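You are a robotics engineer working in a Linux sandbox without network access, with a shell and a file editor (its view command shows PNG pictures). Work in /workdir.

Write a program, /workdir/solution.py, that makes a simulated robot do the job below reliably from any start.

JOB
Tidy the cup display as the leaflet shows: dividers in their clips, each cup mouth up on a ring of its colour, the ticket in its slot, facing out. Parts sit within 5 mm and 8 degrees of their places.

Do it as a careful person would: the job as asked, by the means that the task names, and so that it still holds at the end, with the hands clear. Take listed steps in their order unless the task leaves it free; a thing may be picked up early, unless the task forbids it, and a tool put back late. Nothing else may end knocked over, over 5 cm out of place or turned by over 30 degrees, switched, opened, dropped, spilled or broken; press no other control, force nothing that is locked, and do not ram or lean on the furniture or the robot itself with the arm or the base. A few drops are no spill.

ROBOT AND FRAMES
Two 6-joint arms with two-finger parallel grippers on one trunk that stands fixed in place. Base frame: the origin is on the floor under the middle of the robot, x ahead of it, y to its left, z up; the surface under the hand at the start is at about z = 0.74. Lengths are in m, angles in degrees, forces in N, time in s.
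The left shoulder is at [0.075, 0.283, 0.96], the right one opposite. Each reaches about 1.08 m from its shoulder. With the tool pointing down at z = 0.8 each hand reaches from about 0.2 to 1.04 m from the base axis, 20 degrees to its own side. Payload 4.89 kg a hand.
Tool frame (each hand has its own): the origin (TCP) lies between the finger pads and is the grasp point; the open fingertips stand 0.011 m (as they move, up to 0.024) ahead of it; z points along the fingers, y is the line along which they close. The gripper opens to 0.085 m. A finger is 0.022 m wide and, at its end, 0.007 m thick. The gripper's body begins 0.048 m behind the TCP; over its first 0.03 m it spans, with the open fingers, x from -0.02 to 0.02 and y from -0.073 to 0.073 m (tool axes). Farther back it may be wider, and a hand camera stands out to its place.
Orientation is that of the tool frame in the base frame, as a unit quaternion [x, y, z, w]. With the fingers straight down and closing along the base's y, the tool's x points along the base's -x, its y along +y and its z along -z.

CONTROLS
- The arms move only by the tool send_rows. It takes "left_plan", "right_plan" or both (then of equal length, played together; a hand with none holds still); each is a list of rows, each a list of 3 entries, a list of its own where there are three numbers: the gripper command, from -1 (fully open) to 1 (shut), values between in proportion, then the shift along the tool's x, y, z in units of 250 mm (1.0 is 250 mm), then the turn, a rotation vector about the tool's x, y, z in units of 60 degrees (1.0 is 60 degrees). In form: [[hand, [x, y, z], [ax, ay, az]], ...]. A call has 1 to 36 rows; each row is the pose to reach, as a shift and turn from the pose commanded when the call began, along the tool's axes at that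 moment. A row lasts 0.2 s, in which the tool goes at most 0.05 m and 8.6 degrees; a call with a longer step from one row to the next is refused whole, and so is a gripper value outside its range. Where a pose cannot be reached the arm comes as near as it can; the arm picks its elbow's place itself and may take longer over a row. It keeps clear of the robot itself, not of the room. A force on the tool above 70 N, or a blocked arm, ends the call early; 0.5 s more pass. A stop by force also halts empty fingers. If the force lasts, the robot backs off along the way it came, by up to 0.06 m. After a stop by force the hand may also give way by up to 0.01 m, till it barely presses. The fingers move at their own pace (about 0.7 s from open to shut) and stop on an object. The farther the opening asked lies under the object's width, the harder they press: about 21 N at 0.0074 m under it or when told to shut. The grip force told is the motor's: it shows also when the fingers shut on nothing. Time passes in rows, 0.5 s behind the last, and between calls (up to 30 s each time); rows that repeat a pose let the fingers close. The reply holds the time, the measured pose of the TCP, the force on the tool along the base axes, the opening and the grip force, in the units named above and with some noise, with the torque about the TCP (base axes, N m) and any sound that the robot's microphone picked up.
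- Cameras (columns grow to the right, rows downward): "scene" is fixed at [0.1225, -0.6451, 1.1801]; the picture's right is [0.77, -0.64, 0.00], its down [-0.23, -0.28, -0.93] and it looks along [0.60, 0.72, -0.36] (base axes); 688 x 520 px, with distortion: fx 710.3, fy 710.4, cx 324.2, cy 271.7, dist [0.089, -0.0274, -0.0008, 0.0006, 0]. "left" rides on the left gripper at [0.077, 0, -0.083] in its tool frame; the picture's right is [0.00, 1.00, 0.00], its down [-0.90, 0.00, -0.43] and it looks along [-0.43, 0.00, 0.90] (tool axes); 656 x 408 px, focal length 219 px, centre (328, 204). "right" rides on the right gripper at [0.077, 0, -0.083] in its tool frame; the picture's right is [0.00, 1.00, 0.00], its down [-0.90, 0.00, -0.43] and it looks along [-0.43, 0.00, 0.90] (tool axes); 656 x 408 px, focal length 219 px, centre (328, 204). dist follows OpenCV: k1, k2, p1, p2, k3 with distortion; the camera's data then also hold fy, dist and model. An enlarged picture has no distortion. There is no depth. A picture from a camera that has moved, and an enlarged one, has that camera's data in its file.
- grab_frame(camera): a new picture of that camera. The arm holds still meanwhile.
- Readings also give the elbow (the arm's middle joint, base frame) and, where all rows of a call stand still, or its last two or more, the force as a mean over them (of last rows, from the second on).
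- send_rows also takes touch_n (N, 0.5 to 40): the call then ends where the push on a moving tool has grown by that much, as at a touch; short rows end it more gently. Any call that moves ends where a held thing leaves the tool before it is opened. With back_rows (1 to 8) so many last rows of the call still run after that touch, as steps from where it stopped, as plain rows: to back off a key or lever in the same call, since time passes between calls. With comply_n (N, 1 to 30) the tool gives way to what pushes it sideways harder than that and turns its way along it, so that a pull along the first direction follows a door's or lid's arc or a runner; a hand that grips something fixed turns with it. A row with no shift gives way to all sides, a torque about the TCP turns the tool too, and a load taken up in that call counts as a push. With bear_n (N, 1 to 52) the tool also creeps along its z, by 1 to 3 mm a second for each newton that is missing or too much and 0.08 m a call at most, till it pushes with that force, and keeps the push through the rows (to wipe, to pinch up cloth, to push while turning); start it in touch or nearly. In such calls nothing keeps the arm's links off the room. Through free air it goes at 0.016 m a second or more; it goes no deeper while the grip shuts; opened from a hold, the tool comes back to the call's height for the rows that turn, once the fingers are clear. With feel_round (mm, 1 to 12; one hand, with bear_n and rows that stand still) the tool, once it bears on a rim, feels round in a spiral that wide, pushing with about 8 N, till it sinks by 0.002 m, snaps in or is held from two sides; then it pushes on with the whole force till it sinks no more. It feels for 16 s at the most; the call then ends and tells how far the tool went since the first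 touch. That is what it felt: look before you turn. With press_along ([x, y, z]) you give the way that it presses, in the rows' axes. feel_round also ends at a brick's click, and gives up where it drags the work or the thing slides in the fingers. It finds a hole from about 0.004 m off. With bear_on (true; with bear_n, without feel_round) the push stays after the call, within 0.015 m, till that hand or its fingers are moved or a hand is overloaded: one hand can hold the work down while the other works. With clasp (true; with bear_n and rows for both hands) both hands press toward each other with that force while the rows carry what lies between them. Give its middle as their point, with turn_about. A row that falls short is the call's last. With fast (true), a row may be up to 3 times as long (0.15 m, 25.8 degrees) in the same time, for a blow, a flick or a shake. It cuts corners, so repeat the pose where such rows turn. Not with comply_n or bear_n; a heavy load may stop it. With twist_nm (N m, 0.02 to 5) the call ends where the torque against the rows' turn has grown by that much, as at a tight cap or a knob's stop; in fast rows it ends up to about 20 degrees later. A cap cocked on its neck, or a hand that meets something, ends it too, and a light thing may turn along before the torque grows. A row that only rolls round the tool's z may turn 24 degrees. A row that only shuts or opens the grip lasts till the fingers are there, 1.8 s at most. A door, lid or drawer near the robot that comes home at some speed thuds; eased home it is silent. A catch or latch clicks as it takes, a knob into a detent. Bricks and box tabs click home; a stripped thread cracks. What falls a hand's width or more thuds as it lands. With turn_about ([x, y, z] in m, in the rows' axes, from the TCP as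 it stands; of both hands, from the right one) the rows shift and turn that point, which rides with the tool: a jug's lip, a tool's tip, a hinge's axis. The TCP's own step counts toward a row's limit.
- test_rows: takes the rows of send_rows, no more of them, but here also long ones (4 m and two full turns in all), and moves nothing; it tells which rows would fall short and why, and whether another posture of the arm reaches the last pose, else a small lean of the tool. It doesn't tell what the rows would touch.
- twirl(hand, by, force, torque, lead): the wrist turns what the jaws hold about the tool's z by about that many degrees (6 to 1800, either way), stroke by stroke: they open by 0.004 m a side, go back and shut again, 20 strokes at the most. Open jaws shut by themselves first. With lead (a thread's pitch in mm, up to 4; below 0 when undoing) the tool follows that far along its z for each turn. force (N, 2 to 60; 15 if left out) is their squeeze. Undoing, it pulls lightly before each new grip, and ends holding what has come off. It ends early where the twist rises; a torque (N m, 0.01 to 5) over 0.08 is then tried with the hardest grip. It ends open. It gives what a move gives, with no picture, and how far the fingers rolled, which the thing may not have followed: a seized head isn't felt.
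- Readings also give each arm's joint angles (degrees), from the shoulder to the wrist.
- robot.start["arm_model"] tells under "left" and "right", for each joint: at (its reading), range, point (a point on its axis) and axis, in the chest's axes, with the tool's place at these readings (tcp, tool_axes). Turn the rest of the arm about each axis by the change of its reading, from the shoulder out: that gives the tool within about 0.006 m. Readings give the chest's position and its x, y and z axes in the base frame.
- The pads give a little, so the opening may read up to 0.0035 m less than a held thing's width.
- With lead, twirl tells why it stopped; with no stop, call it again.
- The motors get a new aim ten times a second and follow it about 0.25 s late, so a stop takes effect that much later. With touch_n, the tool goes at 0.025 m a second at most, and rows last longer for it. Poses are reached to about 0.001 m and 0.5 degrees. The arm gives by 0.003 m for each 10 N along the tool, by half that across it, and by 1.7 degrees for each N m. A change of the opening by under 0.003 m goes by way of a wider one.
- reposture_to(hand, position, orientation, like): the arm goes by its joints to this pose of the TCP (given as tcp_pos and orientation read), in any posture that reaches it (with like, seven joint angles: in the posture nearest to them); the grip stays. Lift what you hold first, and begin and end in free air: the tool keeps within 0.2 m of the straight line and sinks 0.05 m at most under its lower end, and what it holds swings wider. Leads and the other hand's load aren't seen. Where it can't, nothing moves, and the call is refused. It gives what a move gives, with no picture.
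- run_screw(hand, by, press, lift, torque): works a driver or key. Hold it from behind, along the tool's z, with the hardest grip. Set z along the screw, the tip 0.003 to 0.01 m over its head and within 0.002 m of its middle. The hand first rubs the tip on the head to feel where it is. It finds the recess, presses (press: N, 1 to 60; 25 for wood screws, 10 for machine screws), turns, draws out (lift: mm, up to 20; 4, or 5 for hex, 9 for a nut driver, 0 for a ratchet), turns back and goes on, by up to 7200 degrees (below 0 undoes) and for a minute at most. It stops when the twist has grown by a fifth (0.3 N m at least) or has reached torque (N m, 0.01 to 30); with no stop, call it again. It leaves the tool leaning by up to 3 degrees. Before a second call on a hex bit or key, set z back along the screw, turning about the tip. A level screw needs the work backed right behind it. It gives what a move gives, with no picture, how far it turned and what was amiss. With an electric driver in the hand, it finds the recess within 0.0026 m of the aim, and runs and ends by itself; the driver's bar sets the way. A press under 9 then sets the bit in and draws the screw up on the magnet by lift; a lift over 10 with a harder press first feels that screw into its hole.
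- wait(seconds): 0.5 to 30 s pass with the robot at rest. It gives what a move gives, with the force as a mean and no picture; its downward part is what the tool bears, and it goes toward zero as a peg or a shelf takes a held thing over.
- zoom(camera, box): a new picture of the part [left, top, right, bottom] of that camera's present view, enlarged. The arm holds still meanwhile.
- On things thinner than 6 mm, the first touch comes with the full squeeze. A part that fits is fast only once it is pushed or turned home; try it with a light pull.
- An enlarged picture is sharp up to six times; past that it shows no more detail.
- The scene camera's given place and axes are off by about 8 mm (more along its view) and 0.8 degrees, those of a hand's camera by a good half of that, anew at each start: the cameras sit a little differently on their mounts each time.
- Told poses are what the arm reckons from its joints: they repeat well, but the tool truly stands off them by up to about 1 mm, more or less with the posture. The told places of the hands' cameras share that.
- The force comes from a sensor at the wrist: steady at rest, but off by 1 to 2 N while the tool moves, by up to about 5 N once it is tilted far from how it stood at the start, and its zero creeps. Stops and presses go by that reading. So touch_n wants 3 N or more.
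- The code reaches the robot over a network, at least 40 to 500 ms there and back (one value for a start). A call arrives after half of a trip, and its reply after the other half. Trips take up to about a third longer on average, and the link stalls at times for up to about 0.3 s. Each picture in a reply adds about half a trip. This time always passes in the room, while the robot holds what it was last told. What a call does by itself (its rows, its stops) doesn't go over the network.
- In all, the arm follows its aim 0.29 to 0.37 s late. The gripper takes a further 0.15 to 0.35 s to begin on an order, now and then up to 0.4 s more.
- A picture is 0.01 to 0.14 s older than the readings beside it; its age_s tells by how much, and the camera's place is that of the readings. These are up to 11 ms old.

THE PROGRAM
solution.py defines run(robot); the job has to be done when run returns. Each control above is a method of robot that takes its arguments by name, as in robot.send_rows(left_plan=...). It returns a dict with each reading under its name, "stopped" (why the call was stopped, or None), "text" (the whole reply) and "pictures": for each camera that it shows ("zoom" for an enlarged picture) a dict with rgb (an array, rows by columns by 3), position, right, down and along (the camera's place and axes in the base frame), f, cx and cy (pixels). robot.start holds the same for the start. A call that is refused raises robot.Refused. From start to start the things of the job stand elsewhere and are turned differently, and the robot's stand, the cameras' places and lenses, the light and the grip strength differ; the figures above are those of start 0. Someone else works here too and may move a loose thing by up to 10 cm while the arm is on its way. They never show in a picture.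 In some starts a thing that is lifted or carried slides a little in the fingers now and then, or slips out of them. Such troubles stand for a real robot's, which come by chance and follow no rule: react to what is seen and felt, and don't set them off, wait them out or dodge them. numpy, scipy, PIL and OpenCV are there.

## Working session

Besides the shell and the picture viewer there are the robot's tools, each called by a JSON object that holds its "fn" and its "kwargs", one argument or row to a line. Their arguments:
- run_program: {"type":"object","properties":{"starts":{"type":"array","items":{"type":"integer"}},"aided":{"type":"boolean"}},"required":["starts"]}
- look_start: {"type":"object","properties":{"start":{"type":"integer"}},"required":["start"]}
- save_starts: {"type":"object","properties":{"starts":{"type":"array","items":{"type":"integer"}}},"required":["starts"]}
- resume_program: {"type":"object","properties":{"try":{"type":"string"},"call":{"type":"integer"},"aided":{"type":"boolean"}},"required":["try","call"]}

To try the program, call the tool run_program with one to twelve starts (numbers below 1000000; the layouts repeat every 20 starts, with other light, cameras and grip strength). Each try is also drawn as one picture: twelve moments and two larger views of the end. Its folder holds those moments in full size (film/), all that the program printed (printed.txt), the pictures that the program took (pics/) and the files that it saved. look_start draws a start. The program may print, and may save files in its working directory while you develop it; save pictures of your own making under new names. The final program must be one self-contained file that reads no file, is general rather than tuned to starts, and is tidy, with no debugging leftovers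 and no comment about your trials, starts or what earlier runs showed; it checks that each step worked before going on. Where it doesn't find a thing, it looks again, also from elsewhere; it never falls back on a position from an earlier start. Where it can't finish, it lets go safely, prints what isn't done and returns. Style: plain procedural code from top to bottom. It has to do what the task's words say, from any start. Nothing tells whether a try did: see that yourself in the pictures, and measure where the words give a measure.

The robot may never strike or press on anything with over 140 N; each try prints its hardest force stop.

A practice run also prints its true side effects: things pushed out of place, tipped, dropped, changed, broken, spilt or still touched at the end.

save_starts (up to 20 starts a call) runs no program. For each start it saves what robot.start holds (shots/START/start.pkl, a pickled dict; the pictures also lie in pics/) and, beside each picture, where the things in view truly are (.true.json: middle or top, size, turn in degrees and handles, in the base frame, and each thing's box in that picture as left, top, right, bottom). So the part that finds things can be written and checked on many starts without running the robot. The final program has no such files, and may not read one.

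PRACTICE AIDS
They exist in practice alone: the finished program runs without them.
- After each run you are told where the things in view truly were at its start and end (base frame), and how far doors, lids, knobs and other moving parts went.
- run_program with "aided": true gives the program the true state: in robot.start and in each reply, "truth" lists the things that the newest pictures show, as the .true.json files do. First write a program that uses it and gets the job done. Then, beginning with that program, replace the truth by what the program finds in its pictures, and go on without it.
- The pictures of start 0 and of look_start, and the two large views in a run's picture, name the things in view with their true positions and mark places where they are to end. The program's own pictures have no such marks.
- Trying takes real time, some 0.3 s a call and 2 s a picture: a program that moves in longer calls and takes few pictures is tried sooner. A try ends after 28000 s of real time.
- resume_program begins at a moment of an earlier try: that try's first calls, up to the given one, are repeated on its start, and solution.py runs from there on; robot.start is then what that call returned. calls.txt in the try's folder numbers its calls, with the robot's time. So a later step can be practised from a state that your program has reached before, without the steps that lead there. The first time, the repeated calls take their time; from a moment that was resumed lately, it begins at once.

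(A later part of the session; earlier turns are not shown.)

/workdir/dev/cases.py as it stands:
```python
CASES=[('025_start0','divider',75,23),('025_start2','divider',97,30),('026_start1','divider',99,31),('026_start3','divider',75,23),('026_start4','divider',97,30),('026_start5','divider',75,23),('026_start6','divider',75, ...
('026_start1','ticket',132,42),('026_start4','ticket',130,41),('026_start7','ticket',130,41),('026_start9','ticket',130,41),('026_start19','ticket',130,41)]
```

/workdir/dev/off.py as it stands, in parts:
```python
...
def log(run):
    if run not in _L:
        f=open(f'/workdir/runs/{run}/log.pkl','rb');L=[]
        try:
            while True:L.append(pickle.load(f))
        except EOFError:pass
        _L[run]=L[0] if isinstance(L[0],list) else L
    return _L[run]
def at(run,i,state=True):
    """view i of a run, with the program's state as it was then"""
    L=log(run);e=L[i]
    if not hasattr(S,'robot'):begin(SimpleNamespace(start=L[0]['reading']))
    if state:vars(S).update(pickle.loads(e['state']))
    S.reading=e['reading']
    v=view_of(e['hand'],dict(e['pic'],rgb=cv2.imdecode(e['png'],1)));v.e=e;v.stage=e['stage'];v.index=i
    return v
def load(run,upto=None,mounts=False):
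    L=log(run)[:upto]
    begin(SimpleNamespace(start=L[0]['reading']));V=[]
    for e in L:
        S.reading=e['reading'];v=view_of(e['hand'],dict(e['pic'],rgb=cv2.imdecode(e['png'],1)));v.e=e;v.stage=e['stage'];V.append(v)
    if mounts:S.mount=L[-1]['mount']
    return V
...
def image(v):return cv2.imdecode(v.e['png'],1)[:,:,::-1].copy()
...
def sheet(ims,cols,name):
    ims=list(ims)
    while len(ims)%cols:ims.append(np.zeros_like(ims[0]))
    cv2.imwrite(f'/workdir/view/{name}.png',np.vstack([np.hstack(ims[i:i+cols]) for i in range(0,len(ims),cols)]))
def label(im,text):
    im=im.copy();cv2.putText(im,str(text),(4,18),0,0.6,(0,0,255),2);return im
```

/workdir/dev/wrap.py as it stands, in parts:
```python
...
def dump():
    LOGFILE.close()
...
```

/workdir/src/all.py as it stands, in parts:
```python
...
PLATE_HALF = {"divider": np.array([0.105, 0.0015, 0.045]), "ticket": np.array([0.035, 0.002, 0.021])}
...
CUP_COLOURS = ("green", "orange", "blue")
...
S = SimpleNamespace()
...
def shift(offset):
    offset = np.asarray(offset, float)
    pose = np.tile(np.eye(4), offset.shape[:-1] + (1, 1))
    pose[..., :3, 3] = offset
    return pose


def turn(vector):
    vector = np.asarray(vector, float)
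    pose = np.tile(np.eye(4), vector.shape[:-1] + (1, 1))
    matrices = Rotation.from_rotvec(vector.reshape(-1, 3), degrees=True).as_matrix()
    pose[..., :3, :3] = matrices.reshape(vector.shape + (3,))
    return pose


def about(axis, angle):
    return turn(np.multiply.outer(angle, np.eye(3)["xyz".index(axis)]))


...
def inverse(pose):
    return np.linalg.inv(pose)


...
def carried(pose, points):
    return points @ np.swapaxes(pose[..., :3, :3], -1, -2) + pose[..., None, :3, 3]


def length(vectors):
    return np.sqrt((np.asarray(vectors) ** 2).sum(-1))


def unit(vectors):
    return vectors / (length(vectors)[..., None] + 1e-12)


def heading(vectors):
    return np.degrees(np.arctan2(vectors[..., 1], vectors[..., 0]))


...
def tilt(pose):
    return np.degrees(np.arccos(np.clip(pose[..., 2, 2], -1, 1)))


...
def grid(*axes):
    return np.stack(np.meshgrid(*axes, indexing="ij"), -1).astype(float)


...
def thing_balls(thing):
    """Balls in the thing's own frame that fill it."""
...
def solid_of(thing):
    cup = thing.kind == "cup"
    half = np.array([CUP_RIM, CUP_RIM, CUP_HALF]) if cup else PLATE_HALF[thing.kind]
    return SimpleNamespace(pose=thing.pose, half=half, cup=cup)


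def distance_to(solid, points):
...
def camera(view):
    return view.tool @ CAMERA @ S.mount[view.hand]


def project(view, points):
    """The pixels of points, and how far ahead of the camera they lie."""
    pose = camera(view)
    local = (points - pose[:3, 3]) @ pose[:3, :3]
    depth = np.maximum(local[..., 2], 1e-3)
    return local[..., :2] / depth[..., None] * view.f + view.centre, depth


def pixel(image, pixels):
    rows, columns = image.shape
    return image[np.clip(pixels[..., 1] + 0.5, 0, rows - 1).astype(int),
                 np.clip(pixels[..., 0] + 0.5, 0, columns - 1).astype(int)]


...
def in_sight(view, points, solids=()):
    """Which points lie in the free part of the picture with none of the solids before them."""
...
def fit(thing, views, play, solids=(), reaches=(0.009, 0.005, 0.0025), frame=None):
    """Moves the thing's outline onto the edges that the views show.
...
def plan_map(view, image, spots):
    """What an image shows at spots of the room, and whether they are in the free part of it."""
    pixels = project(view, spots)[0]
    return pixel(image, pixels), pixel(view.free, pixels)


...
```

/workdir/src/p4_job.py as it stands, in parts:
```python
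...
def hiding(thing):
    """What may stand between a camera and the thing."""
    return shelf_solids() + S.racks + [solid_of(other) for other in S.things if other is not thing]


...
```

{"fn": "run_program", "kwargs": {
  "starts": [51,52,54,56,57],
  "aided": false
}}

```text
start 51: the program ran to its end; ended at 862 s after 500 calls; force stops 0; side effects: none; picture: runs/027_start51/film.png
truly, at the start (base frame, m): cup display shelf middle [0.654, 0.014, 0.766], turned -86.0 degrees; shelf divider middle [0.665, -0.25, 0.791], turned 0.0 degrees; shelf divider middle [0.665, -0.295, 0.791], turned 0.0 degrees; cup price ticket middle [0.645, -0.34, 0.767], turned -180.0 degrees; blue paper cup middle [0.529, 0.193, 0.765], turned -87.0 degrees; orange paper cup middle [0.41, 0.245, 0.771], turned 44.0 degrees; green paper cup middle [0.416, 0.356, 0.771], turned 83.0 degrees; blue paper cup middle [0.518, 0.31, 0.765], turned -132.0 degrees; orange paper cup middle [0.693, 0.218, 0.765], turned 11.0 degrees; green paper cup middle [0.791, 0.295, 0.765], turned -79.0 degrees; green paper cup middle [0.541, -0.176, 0.765], turned -103.0 degrees; blue paper cup middle [0.65, -0.18, 0.771], turned 170.0 degrees; orange paper cup middle [0.748, -0.17, 0.765], turned 83.0 degrees; cup display leaflet middle [0.923, 0.03, 0.873], turned -88.0 degrees
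truly, at the end (base frame, m): cup display shelf middle [0.654, 0.014, 0.766], turned -86.0 degrees; shelf divider middle [0.657, 0.124, 0.797], turned 4.0 degrees; shelf divider middle [0.67, -0.094, 0.797], turned 4.0 degrees; cup price ticket middle [0.541, 0.007, 0.773], turned -86.0 degrees; blue paper cup middle [0.599, -0.055, 0.783], turned -89.0 degrees; orange paper cup middle [0.729, 0.018, 0.783], turned 34.0 degrees; green paper cup middle [0.725, 0.086, 0.783], turned 57.0 degrees; blue paper cup middle [0.667, -0.051, 0.783], turned -157.0 degrees; orange paper cup middle [0.596, 0.01, 0.783], turned 60.0 degrees; green paper cup middle [0.591, 0.078, 0.783], turned -117.0 degrees; green paper cup middle [0.658, 0.082, 0.783], turned -96.0 degrees; blue paper cup middle [0.733, -0.047, 0.783], turned -171.0 degrees; orange paper cup middle [0.662, 0.015, 0.783], turned -146.0 degrees; name plate middle [0.555, -0.51, 0.764], turned -90.0 degrees; square pole middle [0.555, -0.63, 0.788], turned -90.0 degrees; top rail middle [0.645, -0.54, 0.758], turned -90.0 degrees
Looking round again: the blue cup has left the fingers.
The display is tidy.

start 52: the program ran to its end; ended at 889 s after 533 calls; force stops 0; side effects: none; picture: runs/027_start52/film.png
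truly, at the start (base frame, m): cup display shelf middle [0.684, 0.014, 0.766], turned -91.0 degrees; shelf divider middle [0.665, -0.25, 0.791], turned 0.0 degrees; shelf divider middle [0.665, -0.295, 0.791], turned 0.0 degrees; cup price ticket middle [0.645, -0.34, 0.767], turned -180.0 degrees; blue paper cup middle [0.555, 0.258, 0.765], turned -66.0 degrees; orange paper cup middle [0.516, 0.366, 0.771], turned 94.0 degrees; green paper cup middle [0.37, 0.19, 0.771], turned 5.0 degrees; blue paper cup middle [0.66, 0.327, 0.765], turned -164.0 degrees; orange paper cup middle [0.733, 0.219, 0.765], turned 21.0 degrees; green paper cup middle [0.817, 0.337, 0.765], turned -91.0 degrees; green paper cup middle [0.44, -0.058, 0.765], turned -111.0 degrees; blue paper cup middle [0.565, -0.173, 0.771], turned 89.0 degrees; orange paper cup middle [0.677, -0.178, 0.765], turned 85.0 degrees; name plate middle [0.555, -0.51, 0.764], turned -90.0 degrees; figure cassette middle [0.74, -0.54, 0.796], turned -90.0 degrees; top rail middle [0.645, -0.54, 0.758], turned -90.0 degrees
truly, at the end (base frame, m): cup display shelf middle [0.684, 0.014, 0.766], turned -91.0 degrees; shelf divider middle [0.695, 0.123, 0.797], turned -1.0 degrees; shelf divider middle [0.693, -0.096, 0.797], turned 0.0 degrees; cup price ticket middle [0.571, 0.016, 0.773], turned -91.0 degrees; blue paper cup middle [0.693, -0.052, 0.783], turned -112.0 degrees; orange paper cup middle [0.76, 0.012, 0.783], turned 61.0 degrees; green paper cup middle [0.762, 0.081, 0.783], turned -20.0 degrees; blue paper cup middle [0.626, -0.052, 0.783], turned 109.0 degrees; orange paper cup middle [0.626, 0.015, 0.783], turned 67.0 degrees; green paper cup middle [0.628, 0.081, 0.783], turned -103.0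 degrees; green paper cup middle [0.693, 0.08, 0.783], turned -88.0 degrees; blue paper cup middle [0.76, -0.053, 0.783], turned 89.0 degrees; orange paper cup middle [0.694, 0.014, 0.783], turned 130.0 degrees; name plate middle [0.555, -0.51, 0.764], turned -90.0 degrees; square pole middle [0.555, -0.63, 0.788], turned -90.0 degrees; top rail middle [0.645, -0.54, 0.758], turned -90.0 degrees
Looking round again: the green cup has left the fingers.
Looking round again: the orange cup has left the fingers.
The display is tidy.

start 54: the program ran to its end; ended at 851 s after 477 calls; force stops 0; side effects: none; picture: runs/027_start54/film.png
truly, at the start (base frame, m): cup display shelf middle [0.596, 0.029, 0.766], turned -89.0 degrees; shelf divider middle [0.665, -0.25, 0.791], turned 0.0 degrees; shelf divider middle [0.665, -0.295, 0.791], turned 0.0 degrees; cup price ticket middle [0.645, -0.34, 0.767], turned -180.0 degrees; blue paper cup middle [0.557, 0.25, 0.765], turned -99.0 degrees; orange paper cup middle [0.409, 0.271, 0.771], turned 18.0 degrees; green paper cup middle [0.663, 0.21, 0.771], turned -50.0 degrees; blue paper cup middle [0.583, 0.357, 0.765], turned -140.0 degrees; orange paper cup middle [0.766, 0.177, 0.765], turned 5.0 degrees; green paper cup middle [0.823, 0.332, 0.765], turned -108.0 degrees; green paper cup middle [0.488, -0.19, 0.765], turned -76.0 degrees; blue paper cup middle [0.475, -0.289, 0.771], turned 31.0 degrees; orange paper cup middle [0.723, -0.183, 0.765], turned 63.0 degrees; name plate middle [0.555, -0.51, 0.764], turned -90.0 degrees; figure cassette middle [0.74, -0.54, 0.796], turned -90.0 degrees; top rail middle [0.645, -0.54, 0.758], turned -90.0 degrees
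truly, at the end (base frame, m): cup display shelf middle [0.596, 0.029, 0.766], turned -89.0 degrees; shelf divider middle [0.604, 0.139, 0.797], turned 1.0 degrees; shelf divider middle [0.607, -0.081, 0.797], turned 1.0 degrees; cup price ticket middle [0.483, 0.027, 0.773], turned -89.0 degrees; blue paper cup middle [0.606, -0.038, 0.783], turned -120.0 degrees; orange paper cup middle [0.673, 0.03, 0.783], turned 1.0 degrees; green paper cup middle [0.671, 0.096, 0.783], turned -59.0 degrees; blue paper cup middle [0.539, -0.039, 0.783], turned 141.0 degrees; orange paper cup middle [0.542, 0.028, 0.783], turned -91.0 degrees; green paper cup middle [0.537, 0.093, 0.783], turned -75.0 degrees; green paper cup middle [0.604, 0.096, 0.783], turned -69.0 degrees; blue paper cup middle [0.672, -0.037, 0.783], turned 46.0 degrees; orange paper cup middle [0.605, 0.028, 0.783], turned -112.0 degrees; name plate middle [0.555, -0.51, 0.764], turned -90.0 degrees; square pole middle [0.555, -0.63, 0.788], turned -90.0 degrees; top rail middle [0.645, -0.54, 0.758], turned -90.0 degrees
Looking round again: the ticket has left the fingers.
The display is tidy.

start 56: the program ran to its end; ended at 1285 s after 592 calls; force stops 0; side effects: none; picture: runs/027_start56/film.png
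truly, at the start (base frame, m): cup display shelf middle [0.693, 0.076, 0.766], turned -85.0 degrees; shelf divider middle [0.715, -0.2, 0.791], turned 0.0 degrees; shelf divider middle [0.715, -0.245, 0.791], turned 0.0 degrees; cup price ticket middle [0.695, -0.29, 0.767], turned -180.0 degrees; blue paper cup middle [0.651, 0.268, 0.765], turned -82.0 degrees; orange paper cup middle [0.523, 0.268, 0.771], turned -130.0 degrees; green paper cup middle [0.461, 0.359, 0.771], turned 14.0 degrees; blue paper cup middle [0.707, 0.397, 0.765], turned -176.0 degrees; orange paper cup middle [0.786, 0.286, 0.765], turned 4.0 degrees; green paper cup middle [0.807, 0.425, 0.765], turned -109.0 degrees; green paper cup middle [0.596, -0.138, 0.765], turned -106.0 degrees; blue paper cup middle [0.462, 0.104, 0.771], turned 105.0 degrees; orange paper cup middle [0.807, -0.13, 0.765], turned 72.0 degrees
truly, at the end (base frame, m): cup display shelf middle [0.693, 0.076, 0.766], turned -85.0 degrees; shelf divider middle [0.693, 0.186, 0.797], turned 5.0 degrees; shelf divider middle [0.712, -0.032, 0.797], turned 5.0 degrees; cup price ticket middle [0.58, 0.066, 0.773], turned -85.0 degrees; blue paper cup middle [0.706, 0.01, 0.783], turned -121.0 degrees; orange paper cup middle [0.77, 0.082, 0.783], turned -151.0 degrees; green paper cup middle [0.763, 0.149, 0.783], turned -7.0 degrees; blue paper cup middle [0.641, 0.003, 0.783], turned 111.0 degrees; orange paper cup middle [0.701, 0.077, 0.783], turned 78.0 degrees; green paper cup middle [0.629, 0.137, 0.783], turned -104.0 degrees; green paper cup middle [0.695, 0.145, 0.783], turned -89.0 degrees; blue paper cup middle [0.775, 0.016, 0.783], turned 82.0 degrees; orange paper cup middle [0.636, 0.07, 0.783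], turned 74.0 degrees; square pole middle [0.605, -0.58, 0.788], turned -90.0 degrees; name plate middle [0.605, -0.46, 0.764], turned -90.0 degrees; top rail middle [0.695, -0.49, 0.758], turned -90.0 degrees
Looking round again: a move of the right hand ended early (stopped in row 2 (right hand): the force on the tool changed by as much as was asked; the commanded pose now lies on the row's line, as far along as the tool got).
Looking round again: the orange cup has left the fingers.
Looking round again: the blue cup has left the fingers.
The display is tidy.

start 57: the program ran to its end; ended at 840 s after 426 calls; force stops 0; side effects: none; picture: runs/027_start57/film.png
truly, at the start (base frame, m): cup display shelf middle [0.674, -0.072, 0.766], turned -94.0 degrees; shelf divider middle [0.715, -0.35, 0.791], turned 0.0 degrees; shelf divider middle [0.715, -0.395, 0.791], turned 0.0 degrees; cup price ticket middle [0.695, -0.44, 0.767], turned -180.0 degrees; blue paper cup middle [0.569, 0.144, 0.765], turned -79.0 degrees; orange paper cup middle [0.47, 0.267, 0.771], turned 127.0 degrees; green paper cup middle [0.687, 0.329, 0.771], turned -111.0 degrees; blue paper cup middle [0.685, 0.173, 0.765], turned -139.0 degrees; orange paper cup middle [0.816, 0.115, 0.765], turned 3.0 degrees; green paper cup middle [0.785, 0.287, 0.765], turned -89.0 degrees; green paper cup middle [0.565, -0.284, 0.765], turned -113.0 degrees; blue paper cup middle [0.678, -0.261, 0.771], turned -74.0 degrees; orange paper cup middle [0.792, -0.287, 0.765], turned 61.0 degrees; name plate middle [0.605, -0.61, 0.764], turned -90.0 degrees
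truly, at the end (base frame, m): cup display shelf middle [0.674, -0.072, 0.766], turned -94.0 degrees; shelf divider middle [0.693, 0.037, 0.797], turned -4.0 degrees; shelf divider middle [0.676, -0.182, 0.797], turned -4.0 degrees; cup price ticket middle [0.561, -0.063, 0.773], turned -94.0 degrees; blue paper cup middle [0.678, -0.14, 0.783], turned -53.0 degrees; orange paper cup middle [0.75, -0.077, 0.783], turned 107.0 degrees; green paper cup middle [0.755, -0.011, 0.783], turned -138.0 degrees; blue paper cup middle [0.612, -0.134, 0.783], turned -83.0 degrees; orange paper cup middle [0.683, -0.073, 0.783], turned -48.0 degrees; green paper cup middle [0.623, 0.0, 0.783], turned -146.0 degrees; green paper cup middle [0.688, -0.006, 0.783], turned -63.0 degrees; blue paper cup middle [0.744, -0.143, 0.783], turned -71.0 degrees; orange paper cup middle [0.617, -0.067, 0.783], turned 14.0 degrees; name plate middle [0.605, -0.61, 0.764], turned -90.0 degrees; display hook middle [0.584, 0.661, 0.779], turned -90.0 degrees; display hook middle [0.584, 0.713, 0.779], turned -90.0 degrees
The display is tidy.
```

```bash
cd /workdir; ls runs/027_start56 runs/027_start56/film | head -40; ls runs/027_start56/pics | tail -3; tail -5 runs/027_start56/calls.txt; grep -n -i "stop" runs/027_start56/calls.txt | head
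```

```text
runs/027_start56:
calls.txt
film
film.png
pics
printed.txt
solution.py

runs/027_start56/film:
00_0s.png
01_41s.png
02_85s.png
03_136s.png
04_212s.png
05_306s.png
06_439s.png
07_602s.png
08_834s.png
09_975s.png
10_1140s.png
11_1285s.png
641_left.png
643_left.json
643_left.png
588 1274.9 s send_rows
589 1275.4 s grab_frame
590 1278.6 s send_rows
591 1279.8 s send_rows
592 1285.1 s send_rows
```

View /workdir/runs/027_start56/film.png

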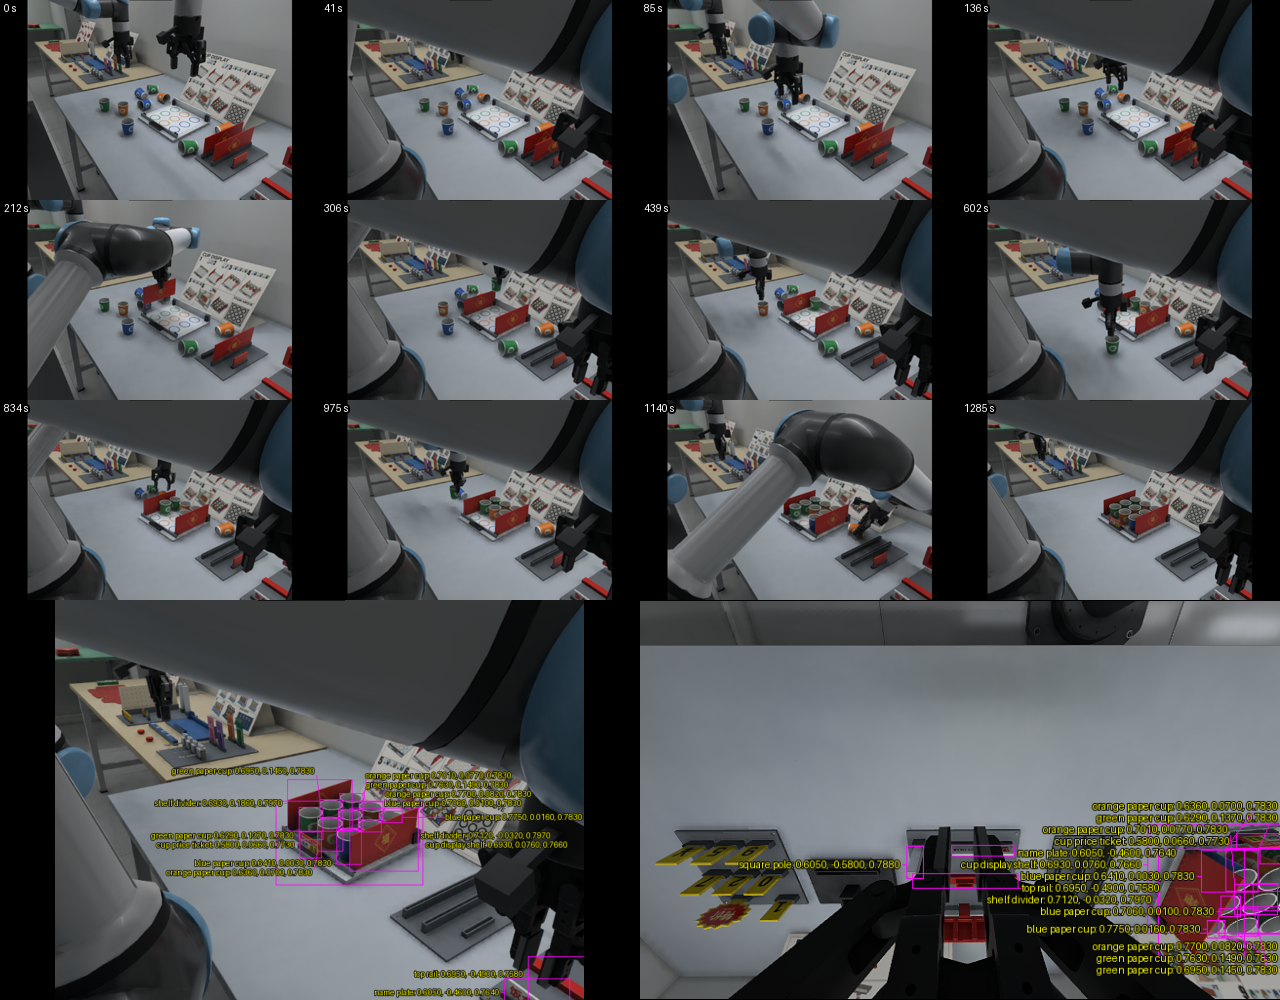

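```bash
cd /workdir/dev; cat t9.py; cat > t10.py <<'E'
from off import *
from cases import CASES
import glob
ims=[]
for run,kind,call,first in CASES[:12]:
    L=log(run)
    key='shelf divider' if kind=='divider' else 'cup price ticket'
    best=None
    V=[at(run,i) for i in range(first,first+10)]
    ts={tuple(t['centre']):t for v in V for t in v.e['truth'] if t['name']==key}
    t=[t for t in ts.values()]
    print(run,kind,[(x['centre'],x['tilt'],x['yaw']) for x in t], 'shelf',S.shelf.pose[:2,3],round(heading(S.shelf.pose[:3,0])))
print(t[0])
E
python3 t10.py
```

```text
from off import *
from cases import CASES
ims=[]
for run,kind,call,i in CASES:
    V=[at(run,k) for k in range(i,i+10)]
    ts={tuple(t['centre']):t for v in V for t in v.e['truth'] if kind in t['name']}.values()
    t=[t for t in ts if all(length(np.array(t['centre'])-x.pose[:3,3])>0.005 for x in S.things)][0]
    c=np.array(t['centre'])
    print(run,kind,t['centre'],t['yaw'],t['tilt'],t['size'],t['foot_top_z'])
    def q(v):
        uv,d=project(v,c[None]); return length(uv[0]-[328,150])+300*d[0]
    v=min(V,key=q); uv=project(v,c[None])[0][0].astype(int)
    im=np.pad(image(v),((200,200),(200,200),(0,0)))[uv[1]+70:uv[1]+330,uv[0]+40:uv[0]+360]
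    ims.append(label(im,run[4:]+kind[0]))
sheet(ims,6,'a')
025_start0 divider [([0.686, 0.102, 0.777], 90, -9.0), ([0.665, -0.295, 0.791], 0, 0.0)] shelf [0.687 0.022] -2
025_start2 divider [([0.669, 0.13, 0.797], 0, -6.0), ([0.636, -0.149, 0.741], 90, -7.0)] shelf [0.656 0.02 ] -6
026_start1 divider [([0.708, 0.03, 0.797], 0, -6.0), ([0.667, -0.305, 0.755], 108, 0.0)] shelf [ 0.695 -0.08 ] -6
026_start3 divider [([0.647, -0.237, 0.763], 67, 3.0), ([0.665, -0.345, 0.791], 0, 0.0)] shelf [ 0.618 -0.034] 3
026_start4 divider [([0.745, 0.092, 0.797], 0, 1.0), ([0.759, -0.246, 0.804], 90, 1.0)] shelf [ 0.746 -0.018] 1
026_start5 divider [([0.655, -0.072, 0.75], 84, -26.0), ([0.665, -0.245, 0.791], 0, 0.0)] shelf [0.645 0.084] -2
026_start6 divider [([0.676, -0.039, 0.805], 5, 1.0), ([0.665, -0.295, 0.791], 0, 0.0)] shelf [0.678 0.014] 1
026_start7 divider [([0.673, 0.1, 0.797], 1, 88.0), ([0.405, 0.091, 0.75], 97, 74.0)] shelf [0.561 0.104] -92
026_start8 divider [([0.654, 0.18, 0.774], 71, -1.0), ([0.665, -0.245, 0.791], 0, 0.0)] shelf [0.656 0.086] 2
026_start9 divider [([0.629, 0.132, 0.797], 0, 1.0), ([0.634, -0.135, 0.757], 85, -11.0)] shelf [0.63  0.021] 1
026_start10 divider [([0.672, -0.198, 0.745], 86, -1.0), ([0.665, -0.296, 0.791], 2, 0.0)] shelf [0.623 0.016] 2
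026_start19 divider [([0.602, -0.087, 0.797], 2, 3.0), ([0.607, -0.031, 0.762], 90, -1.0)] shelf [0.596 0.022] -177
{'name': 'shelf divider', 'centre': [0.602, -0.087, 0.797], 'size': [0.21, 0.003, 0.09], 'yaw': 3.0, 'tilt': 2, 'foot_top_z': [0.752, 0.842]}
```

```bash
cd /workdir; ls -t view | head -5; ls runs/026_start1/film; nproc; free -g
```

```text
a.png
z.png
held.png
rack.png
b.png
00_0s.png
01_21s.png
02_35s.png
03_52s.png
04_67s.png
05_107s.png
06_124s.png
07_149s.png
08_168s.png
09_203s.png
10_225s.png
11_266s.png
2
               total        used        free      shared  buff/cache   available
Mem:               3           0           3           0           0           3
Swap:              0           0           0
```

View /workdir/view/a.png

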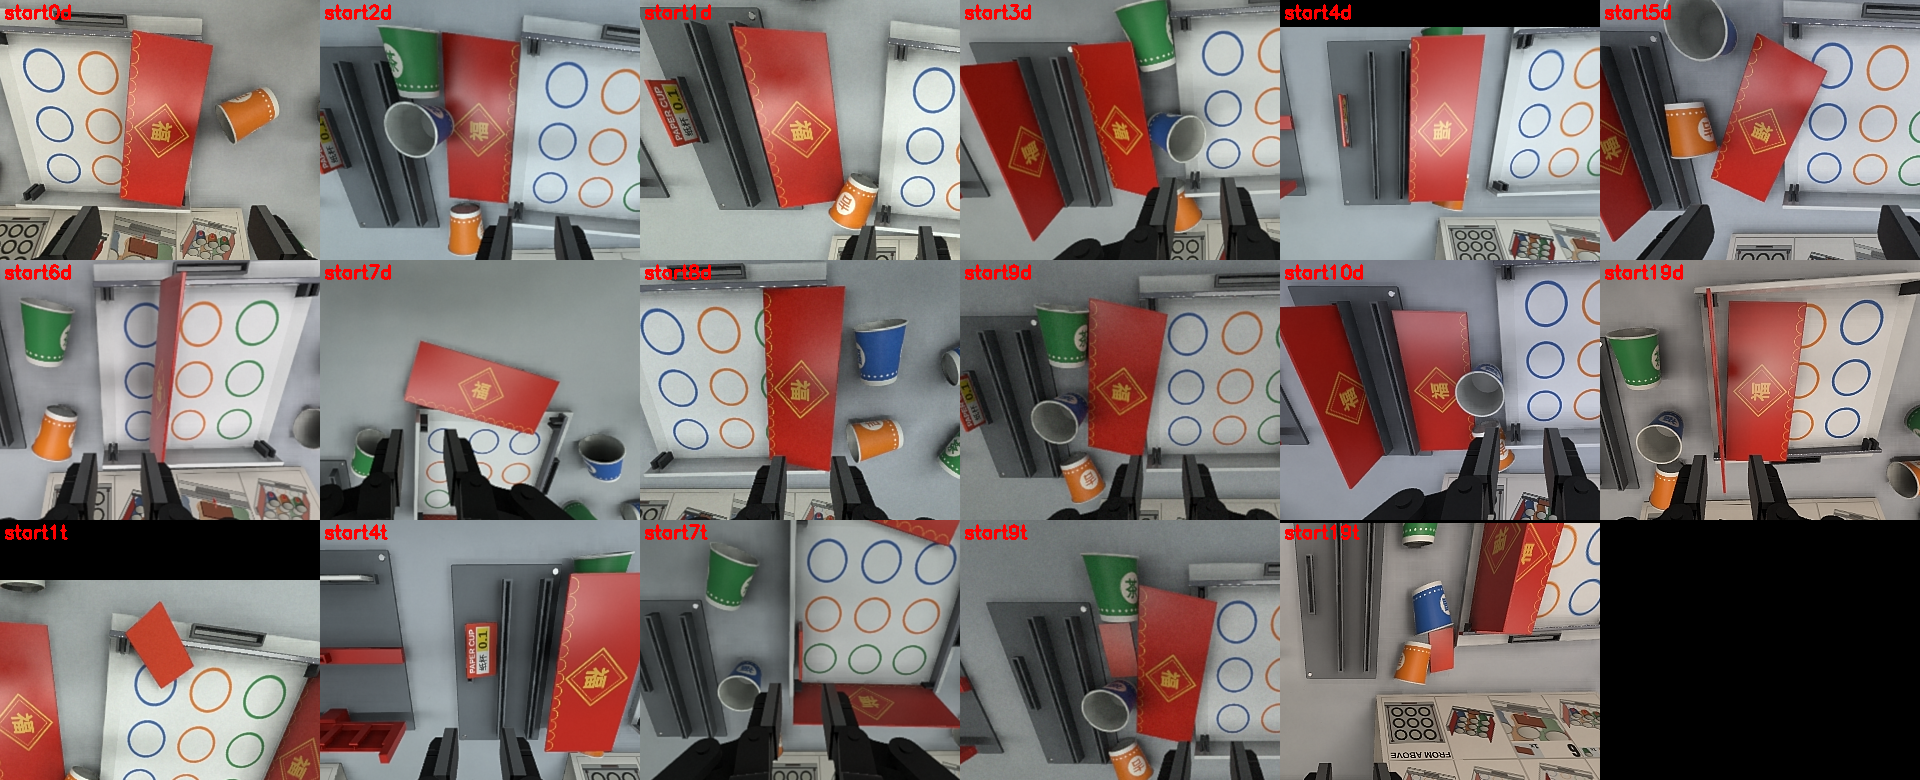

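```bash
cd /workdir; cp -r src src_027; cat > dev/fallen.py <<'E'
from off import *

def plate_likeness(kind, poses, views, masks):
    """How well plates at the poses explain the red: 1 if it is all over their faces and nowhere round them."""
    half = PLATE_HALF[kind]
    face = grid(np.linspace(-1, 1, 7), [0], np.linspace(-1, 1, 4)).reshape(-1, 3)
    border = face[abs(face).max(1) > 0.99]
    points = carried(poses, np.vstack([face * (half - 0.004), border * (half + 0.006)]))
    sums = np.zeros((2, 2, len(poses)))
    for view, (red, telling) in zip(views, masks):
        rays = camera(view)[:3, 3] - poses[:, :3, 3]
        pixels = project(view, points)[0]
        weights = pixel(telling, pixels) * (abs((unit(rays) * poses[:, :3, 1]).sum(1)) * (0.3 / length(rays)) ** 2)[:, None]
        shown = pixel(red, pixels) * weights
        for part, columns in enumerate((slice(len(face)), slice(len(face), None))):
            sums[part] += shown[:, columns].sum(1), weights[:, columns].sum(1)
    return sums[0, 0] / (sums[0, 1] + 3) - (sums[1, 0] + 1) / (sums[1, 1] + 3)


def unexplained_red(view):
    """The red of a view with its print filled in, and the part of the view that no known thing covers."""
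    red = ndimage.binary_fill_holes(view.shows["red"])
    telling = np.uint8(view.free & (red | (sum(view.shows[colour] for colour in CUP_COLOURS) == 0)))
    for plate in S.things:
        corners, depth = project(view, carried(plate.pose, grid([-1, 1], [-1, 1], [-1, 1]).reshape(-1, 3) * (solid_of(plate).half + 0.002)))
        if plate.kind != "cup" and depth.min() > 0.03:
            cv2.fillConvexPoly(telling, cv2.convexHull(np.int32(corners)), 0)
    return red & (telling > 0), telling > 0


def search_fallen(kind, views, verbose=False):
    """A plate of this kind in any pose besides the known ones, or None."""
    masks = [unexplained_red(view) for view in views]
    spots = grid(np.arange(0.25, 1.1, 0.012), np.arange(-0.6, 0.6, 0.012), S.table + np.array([0.004, 0.02, 0.036, 0.054, 0.075])).reshape(-1, 3)
    shown, free = np.sum([[plan_map(view, image, spots)[0] for image in mask] for view, mask in zip(views, masks)], axis=0)
    share = shown / (free + 1) * (np.min([distance_to(solid, spots) for solid in S.fixed], axis=0) > 0.005)
    spots = spots[share > 0.6 * share.max()]
    turns = (about("z", np.arange(0, 180, 15))[:, None] @ about("x", [0, 45, 70, 90, 110, 135])).reshape(-1, 4, 4)
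    if not len(spots):
        return None
    poses = shift(spots[S.chance.integers(len(spots), size=9000)]) @ turns[S.chance.integers(len(turns), size=9000)]
    for spread in np.geomspace(1, 0.1, 9):
        scores = plate_likeness(kind, poses, views, masks)
        best = poses[np.argsort(-scores)[:30]]
        steps = S.chance.normal(size=(30, 30, 6)) * spread * np.array([0.008] * 3 + [0.7 / length(PLATE_HALF[kind])] * 3)
        poses = np.concatenate([best, (best @ shift(steps[..., :3]) @ turn(steps[..., 3:])).reshape(-1, 4, 4)])
    plate = SimpleNamespace(kind=kind, pose=best[0])
    if verbose: print('  spots', len(spots), 'like', scores.max().round(2), best[0][:3,3], tilt(best[0]).round(1))
    plate = fit(plate, views, [0.005, 0.005, 0.005, 5, 5, 5], hiding(None), reaches=(0.006, 0.004, 0.0025))
    plate.like = plate_likeness(kind, plate.pose[None], views, masks)[0]
    return plate
E
cat > dev/t11.py <<'E'
from fallen import *
from cases import CASES
ims=[];out={}
for run,kind,call,i in CASES:
    V=[at(run,k) for k in range(i,i+10)]
    ts={tuple(t['centre']):t for v in V for t in v.e['truth'] if kind in t['name']}.values()
    t=[t for t in ts if all(length(np.array(t['centre'])-x.pose[:3,3])>0.005 for x in S.things)][0]
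    c=np.array(t['centre'])
    if kind=='ticket': S.things.append(out[run,'divider'])
    t0=time.time()
    p=search_fallen(kind,V,True); out[run,kind]=p
    print(run,kind,'err',((p.pose[:3,3]-c)*1000).round(1),'tilt',round(float(tilt(p.pose)),1),t['tilt'],'yaw',round(float(heading(p.pose[:3,0])),1),t['yaw'],'seen %.2f/%d like %.2f'%(p.seen,p.expected,p.like),'%.1fs'%(time.time()-t0))
pickle.dump(out,open('/tmp/fallen.pkl','wb'))
E
cd dev; python3 t11.py
```

```text
  spots 558 like 0.95 [0.686 0.104 0.776] 92.0
025_start0 divider err [0.6 0.1 0.2] tilt 90.1 90 yaw -9.2 -9.0 seen 0.98/626 like 0.95 0.6s
  spots 310 like 0.87 [ 0.635 -0.151  0.745] 87.8
025_start2 divider err [ 0.  -1.6  0.4] tilt 90.5 90 yaw 173.5 -7.0 seen 0.91/350 like 0.79 0.6s
  spots 462 like 0.94 [ 0.666 -0.306  0.756] 75.0
026_start1 divider err [-0.2 -0.6  0.3] tilt 72.4 108 yaw -0.3 0.0 seen 0.93/372 like 0.91 0.6s
  spots 262 like 0.91 [ 0.647 -0.238  0.762] 110.4
026_start3 divider err [-0.1 -0.   0. ] tilt 114.1 67 yaw 3.2 3.0 seen 0.94/159 like 0.86 0.6s
  spots 556 like 0.95 [ 0.76  -0.244  0.804] 89.1
026_start4 divider err [-0.4  0.7 -0. ] tilt 90.7 90 yaw 0.7 1.0 seen 0.98/466 like 0.95 0.5s
  spots 433 like 0.93 [ 0.655 -0.071  0.751] 85.3
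026_start5 divider err [0.6 0.1 0.5] tilt 83.1 84 yaw 154.4 -26.0 seen 0.91/498 like 0.91 0.6s
  spots 210 like 0.89 [ 0.677 -0.039  0.806] 4.5
026_start6 divider err [ 0.2 -0.2  1.2] tilt 4.5 5 yaw 0.5 1.0 seen 0.96/480 like 0.88 0.6s
  spots 487 like 0.95 [0.405 0.092 0.752] 83.8
026_start7 divider err [-1.  -0.3  1.5] tilt 85.2 97 yaw 74.1 74.0 seen 0.87/483 like 0.95 0.5s
  spots 512 like 0.91 [0.657 0.179 0.773] 107.2
026_start8 divider err [-0.  -0.4 -0.2] tilt 109.8 71 yaw -1.2 -1.0 seen 0.98/525 like 0.90 0.7s
  spots 398 like 0.91 [ 0.634 -0.134  0.757] 88.6
026_start9 divider err [ 0.9 -1.5 -0.3] tilt 85.0 85 yaw 169.4 -11.0 seen 0.91/336 like 0.87 0.6s
  spots 347 like 0.87 [ 0.672 -0.197  0.746] 82.2
026_start10 divider err [0.1 0.5 1. ] tilt 87.0 86 yaw -1.3 -1.0 seen 0.82/298 like 0.84 0.6s
  spots 510 like 0.89 [ 0.608 -0.03   0.765] 88.4
026_start19 divider err [ 0.1 -0.   0. ] tilt 91.3 90 yaw -1.3 -1.0 seen 0.99/410 like 0.89 0.7s
  spots 46 like 0.95 [ 0.588 -0.138  0.767] 101.4
026_start1 ticket err [ 0.1 -0.1 -0.3] tilt 105.9 76 yaw 40.0 -140.0 seen 0.94/491 like 0.90 0.6s
  spots 46 like 0.94 [ 0.737 -0.376  0.757] 83.2
026_start4 ticket err [-0.   0.9  0.9] tilt 69.8 71 yaw 0.2 -180.0 seen 0.96/171 like 0.86 0.6s
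  spots 136 like 0.68 [0.602 0.006 0.777] 8.7
026_start7 ticket err [-2.  -0.2  1.6] tilt 2.0 0 yaw 0.4 179.0 seen 0.82/494 like 0.63 0.6s
  spots 29 like 0.87 [ 0.599 -0.205  0.747] 98.6
026_start9 ticket err [ 0.7 -0.1 -0.5] tilt 87.7 90 yaw 2.3 -177.0 seen 0.85/157 like 0.80 0.6s
  spots 31 like 0.85 [ 0.741 -0.113  0.743] 88.5
026_start19 ticket err [-0.2 -0.1  0.3] tilt 95.7 90 yaw 11.9 -168.0 seen 0.96/266 like 0.75 0.6s
```

```bash
cd /workdir/dev; cat > t12.py <<'E'
from fallen import *
from cases import CASES
out=pickle.load(open('/tmp/fallen.pkl','rb'))
ims=[]
def rect(v,p,w=420,h=180):
    half=PLATE_HALF[p.kind]
    side=np.sign((inverse(p.pose)@camera(v))[1,3])
    pts=grid(np.linspace(1,-1,h),[side],np.linspace(side,-side,w))[:,0][...,::-1]*half
    uv=project(v,carried(p.pose,pts))[0].astype(np.float32)
    return cv2.remap(image(v),uv[...,0],uv[...,1],cv2.INTER_LINEAR)
for run,kind,call,i in CASES:
    V=[at(run,k) for k in range(i,i+10)]
    p=out[run,kind]
    def q(v):
        ray=camera(v)[:3,3]-p.pose[:3,3]
        return -abs(unit(ray)@p.pose[:3,1])/length(ray)**2*in_sight(v,carried(p.pose,thing_balls(p)[:,:3])).mean()**3
    ims.append(label(rect(min(V,key=q),p),run[4:]))
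# standing ones in the rack
for run,i in (('026_start1',20),('026_start4',20),('026_start9',20)):
    V=[at(run,k) for k in range(2,22)]; at(run,22)
    p=[t for t in S.things if t.kind=='ticket'][0]
    ims.append(label(rect(min(V,key=q),p),'rack'))
sheet(ims,4,'b')
E
python3 t12.py
```

```text
Traceback (most recent call last):
  File "/workdir/dev/t12.py", line 21, in <module>
    p=[t for t in S.things if t.kind=='ticket'][0]
      ~~~~~~~~~~~~~~~~~~~~~~~~~~~~~~~~~~~~~~~~~^^^
IndexError: list index out of range
```

View /workdir/view/b.png

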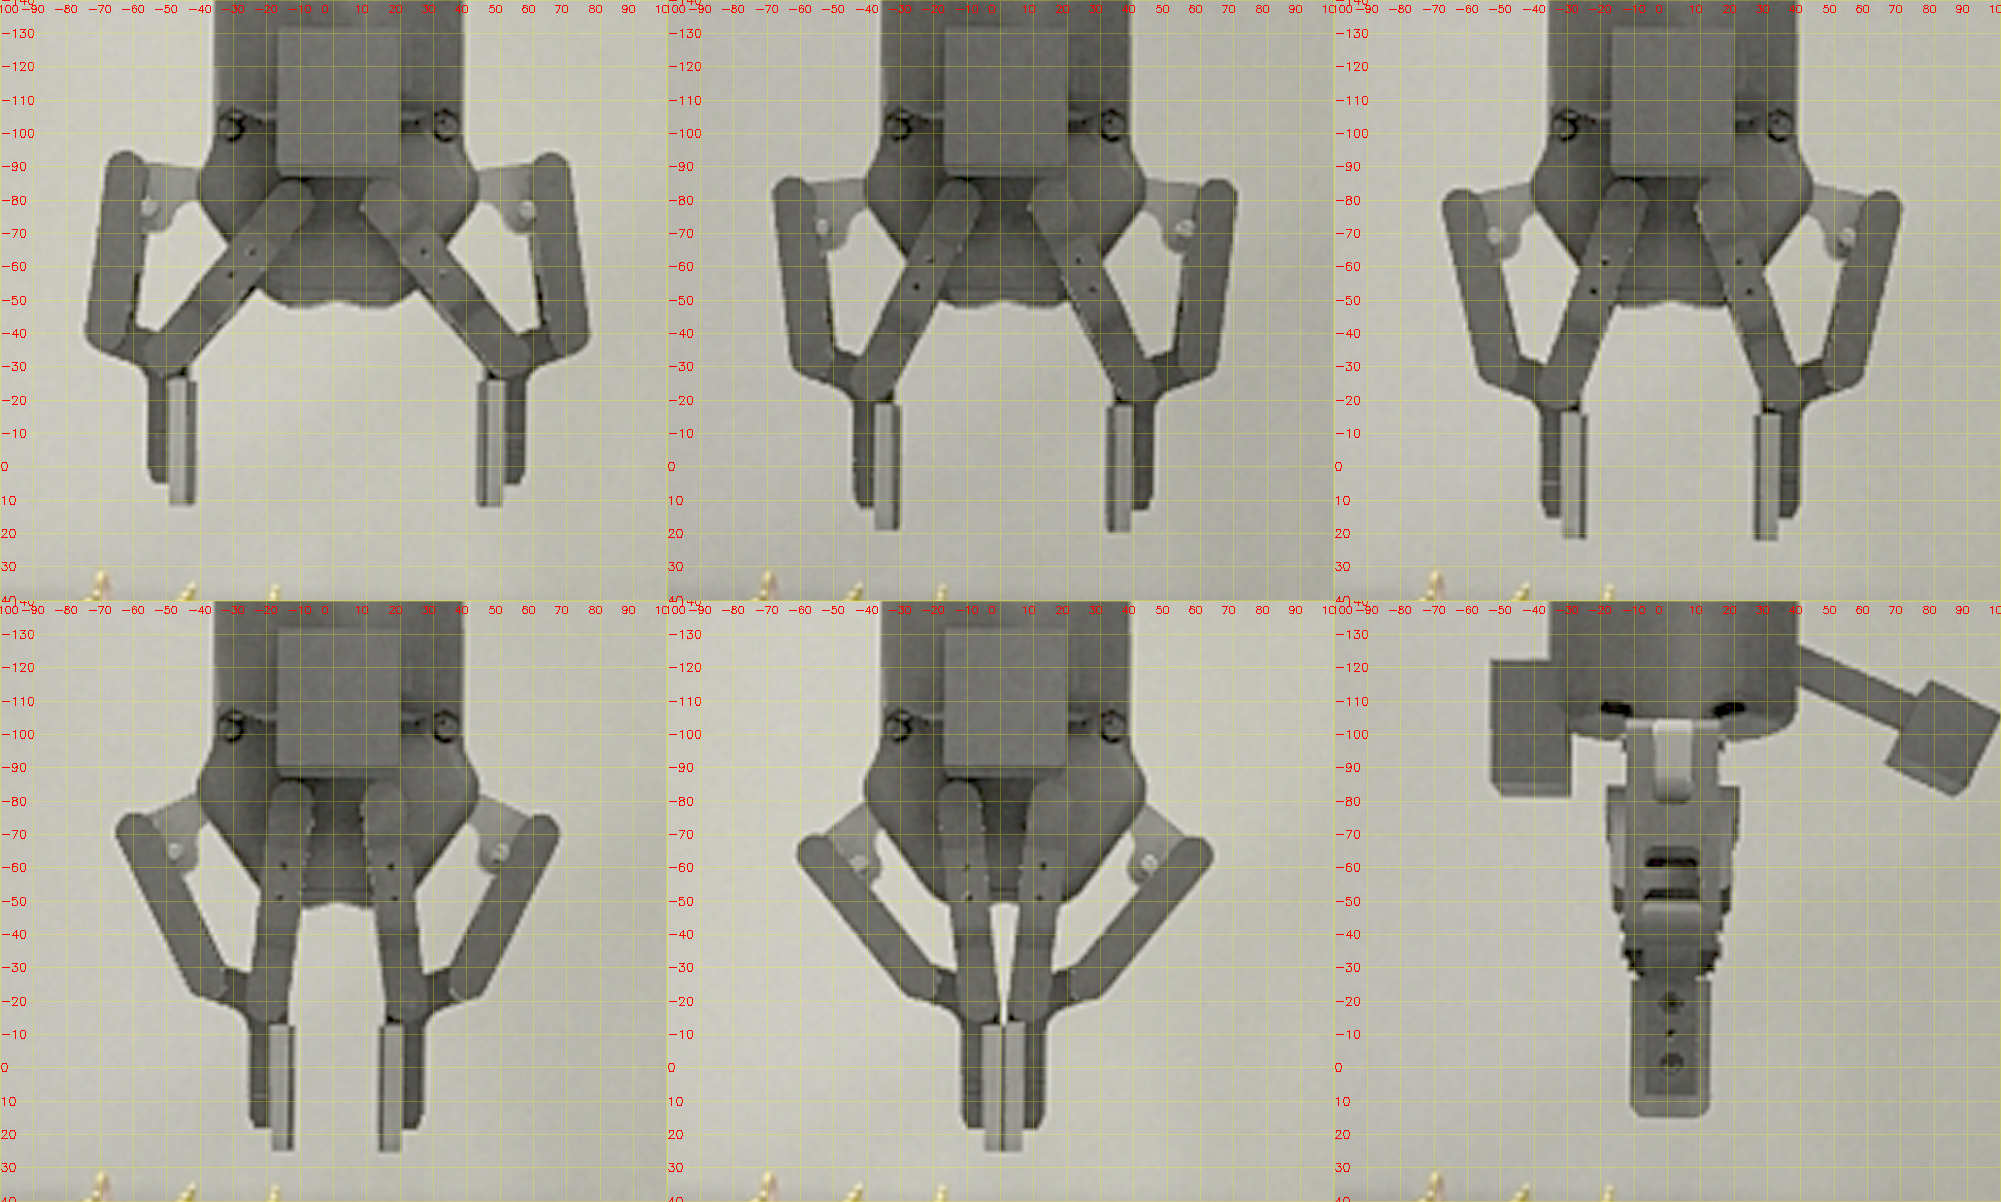

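```bash
cd /workdir/dev; sed -i 's/; at(run,22)/; at(run,24)/' t12.py; cat >> t12.py <<'E'
E
sed -i "s/^sheet(ims,4,'b')/for run in ('026_start1','026_start4','026_start9','026_start19'):\n    V=[at(run,k) for k in range(28,41)]\n    p=[t for t in S.things if t.kind=='divider'][0]\n    ims.append(label(rect(min(V,key=q),p),'clip'))\nsheet(ims,4,'b')/" t12.py; python3 t12.py
```

```text
(no output)
```

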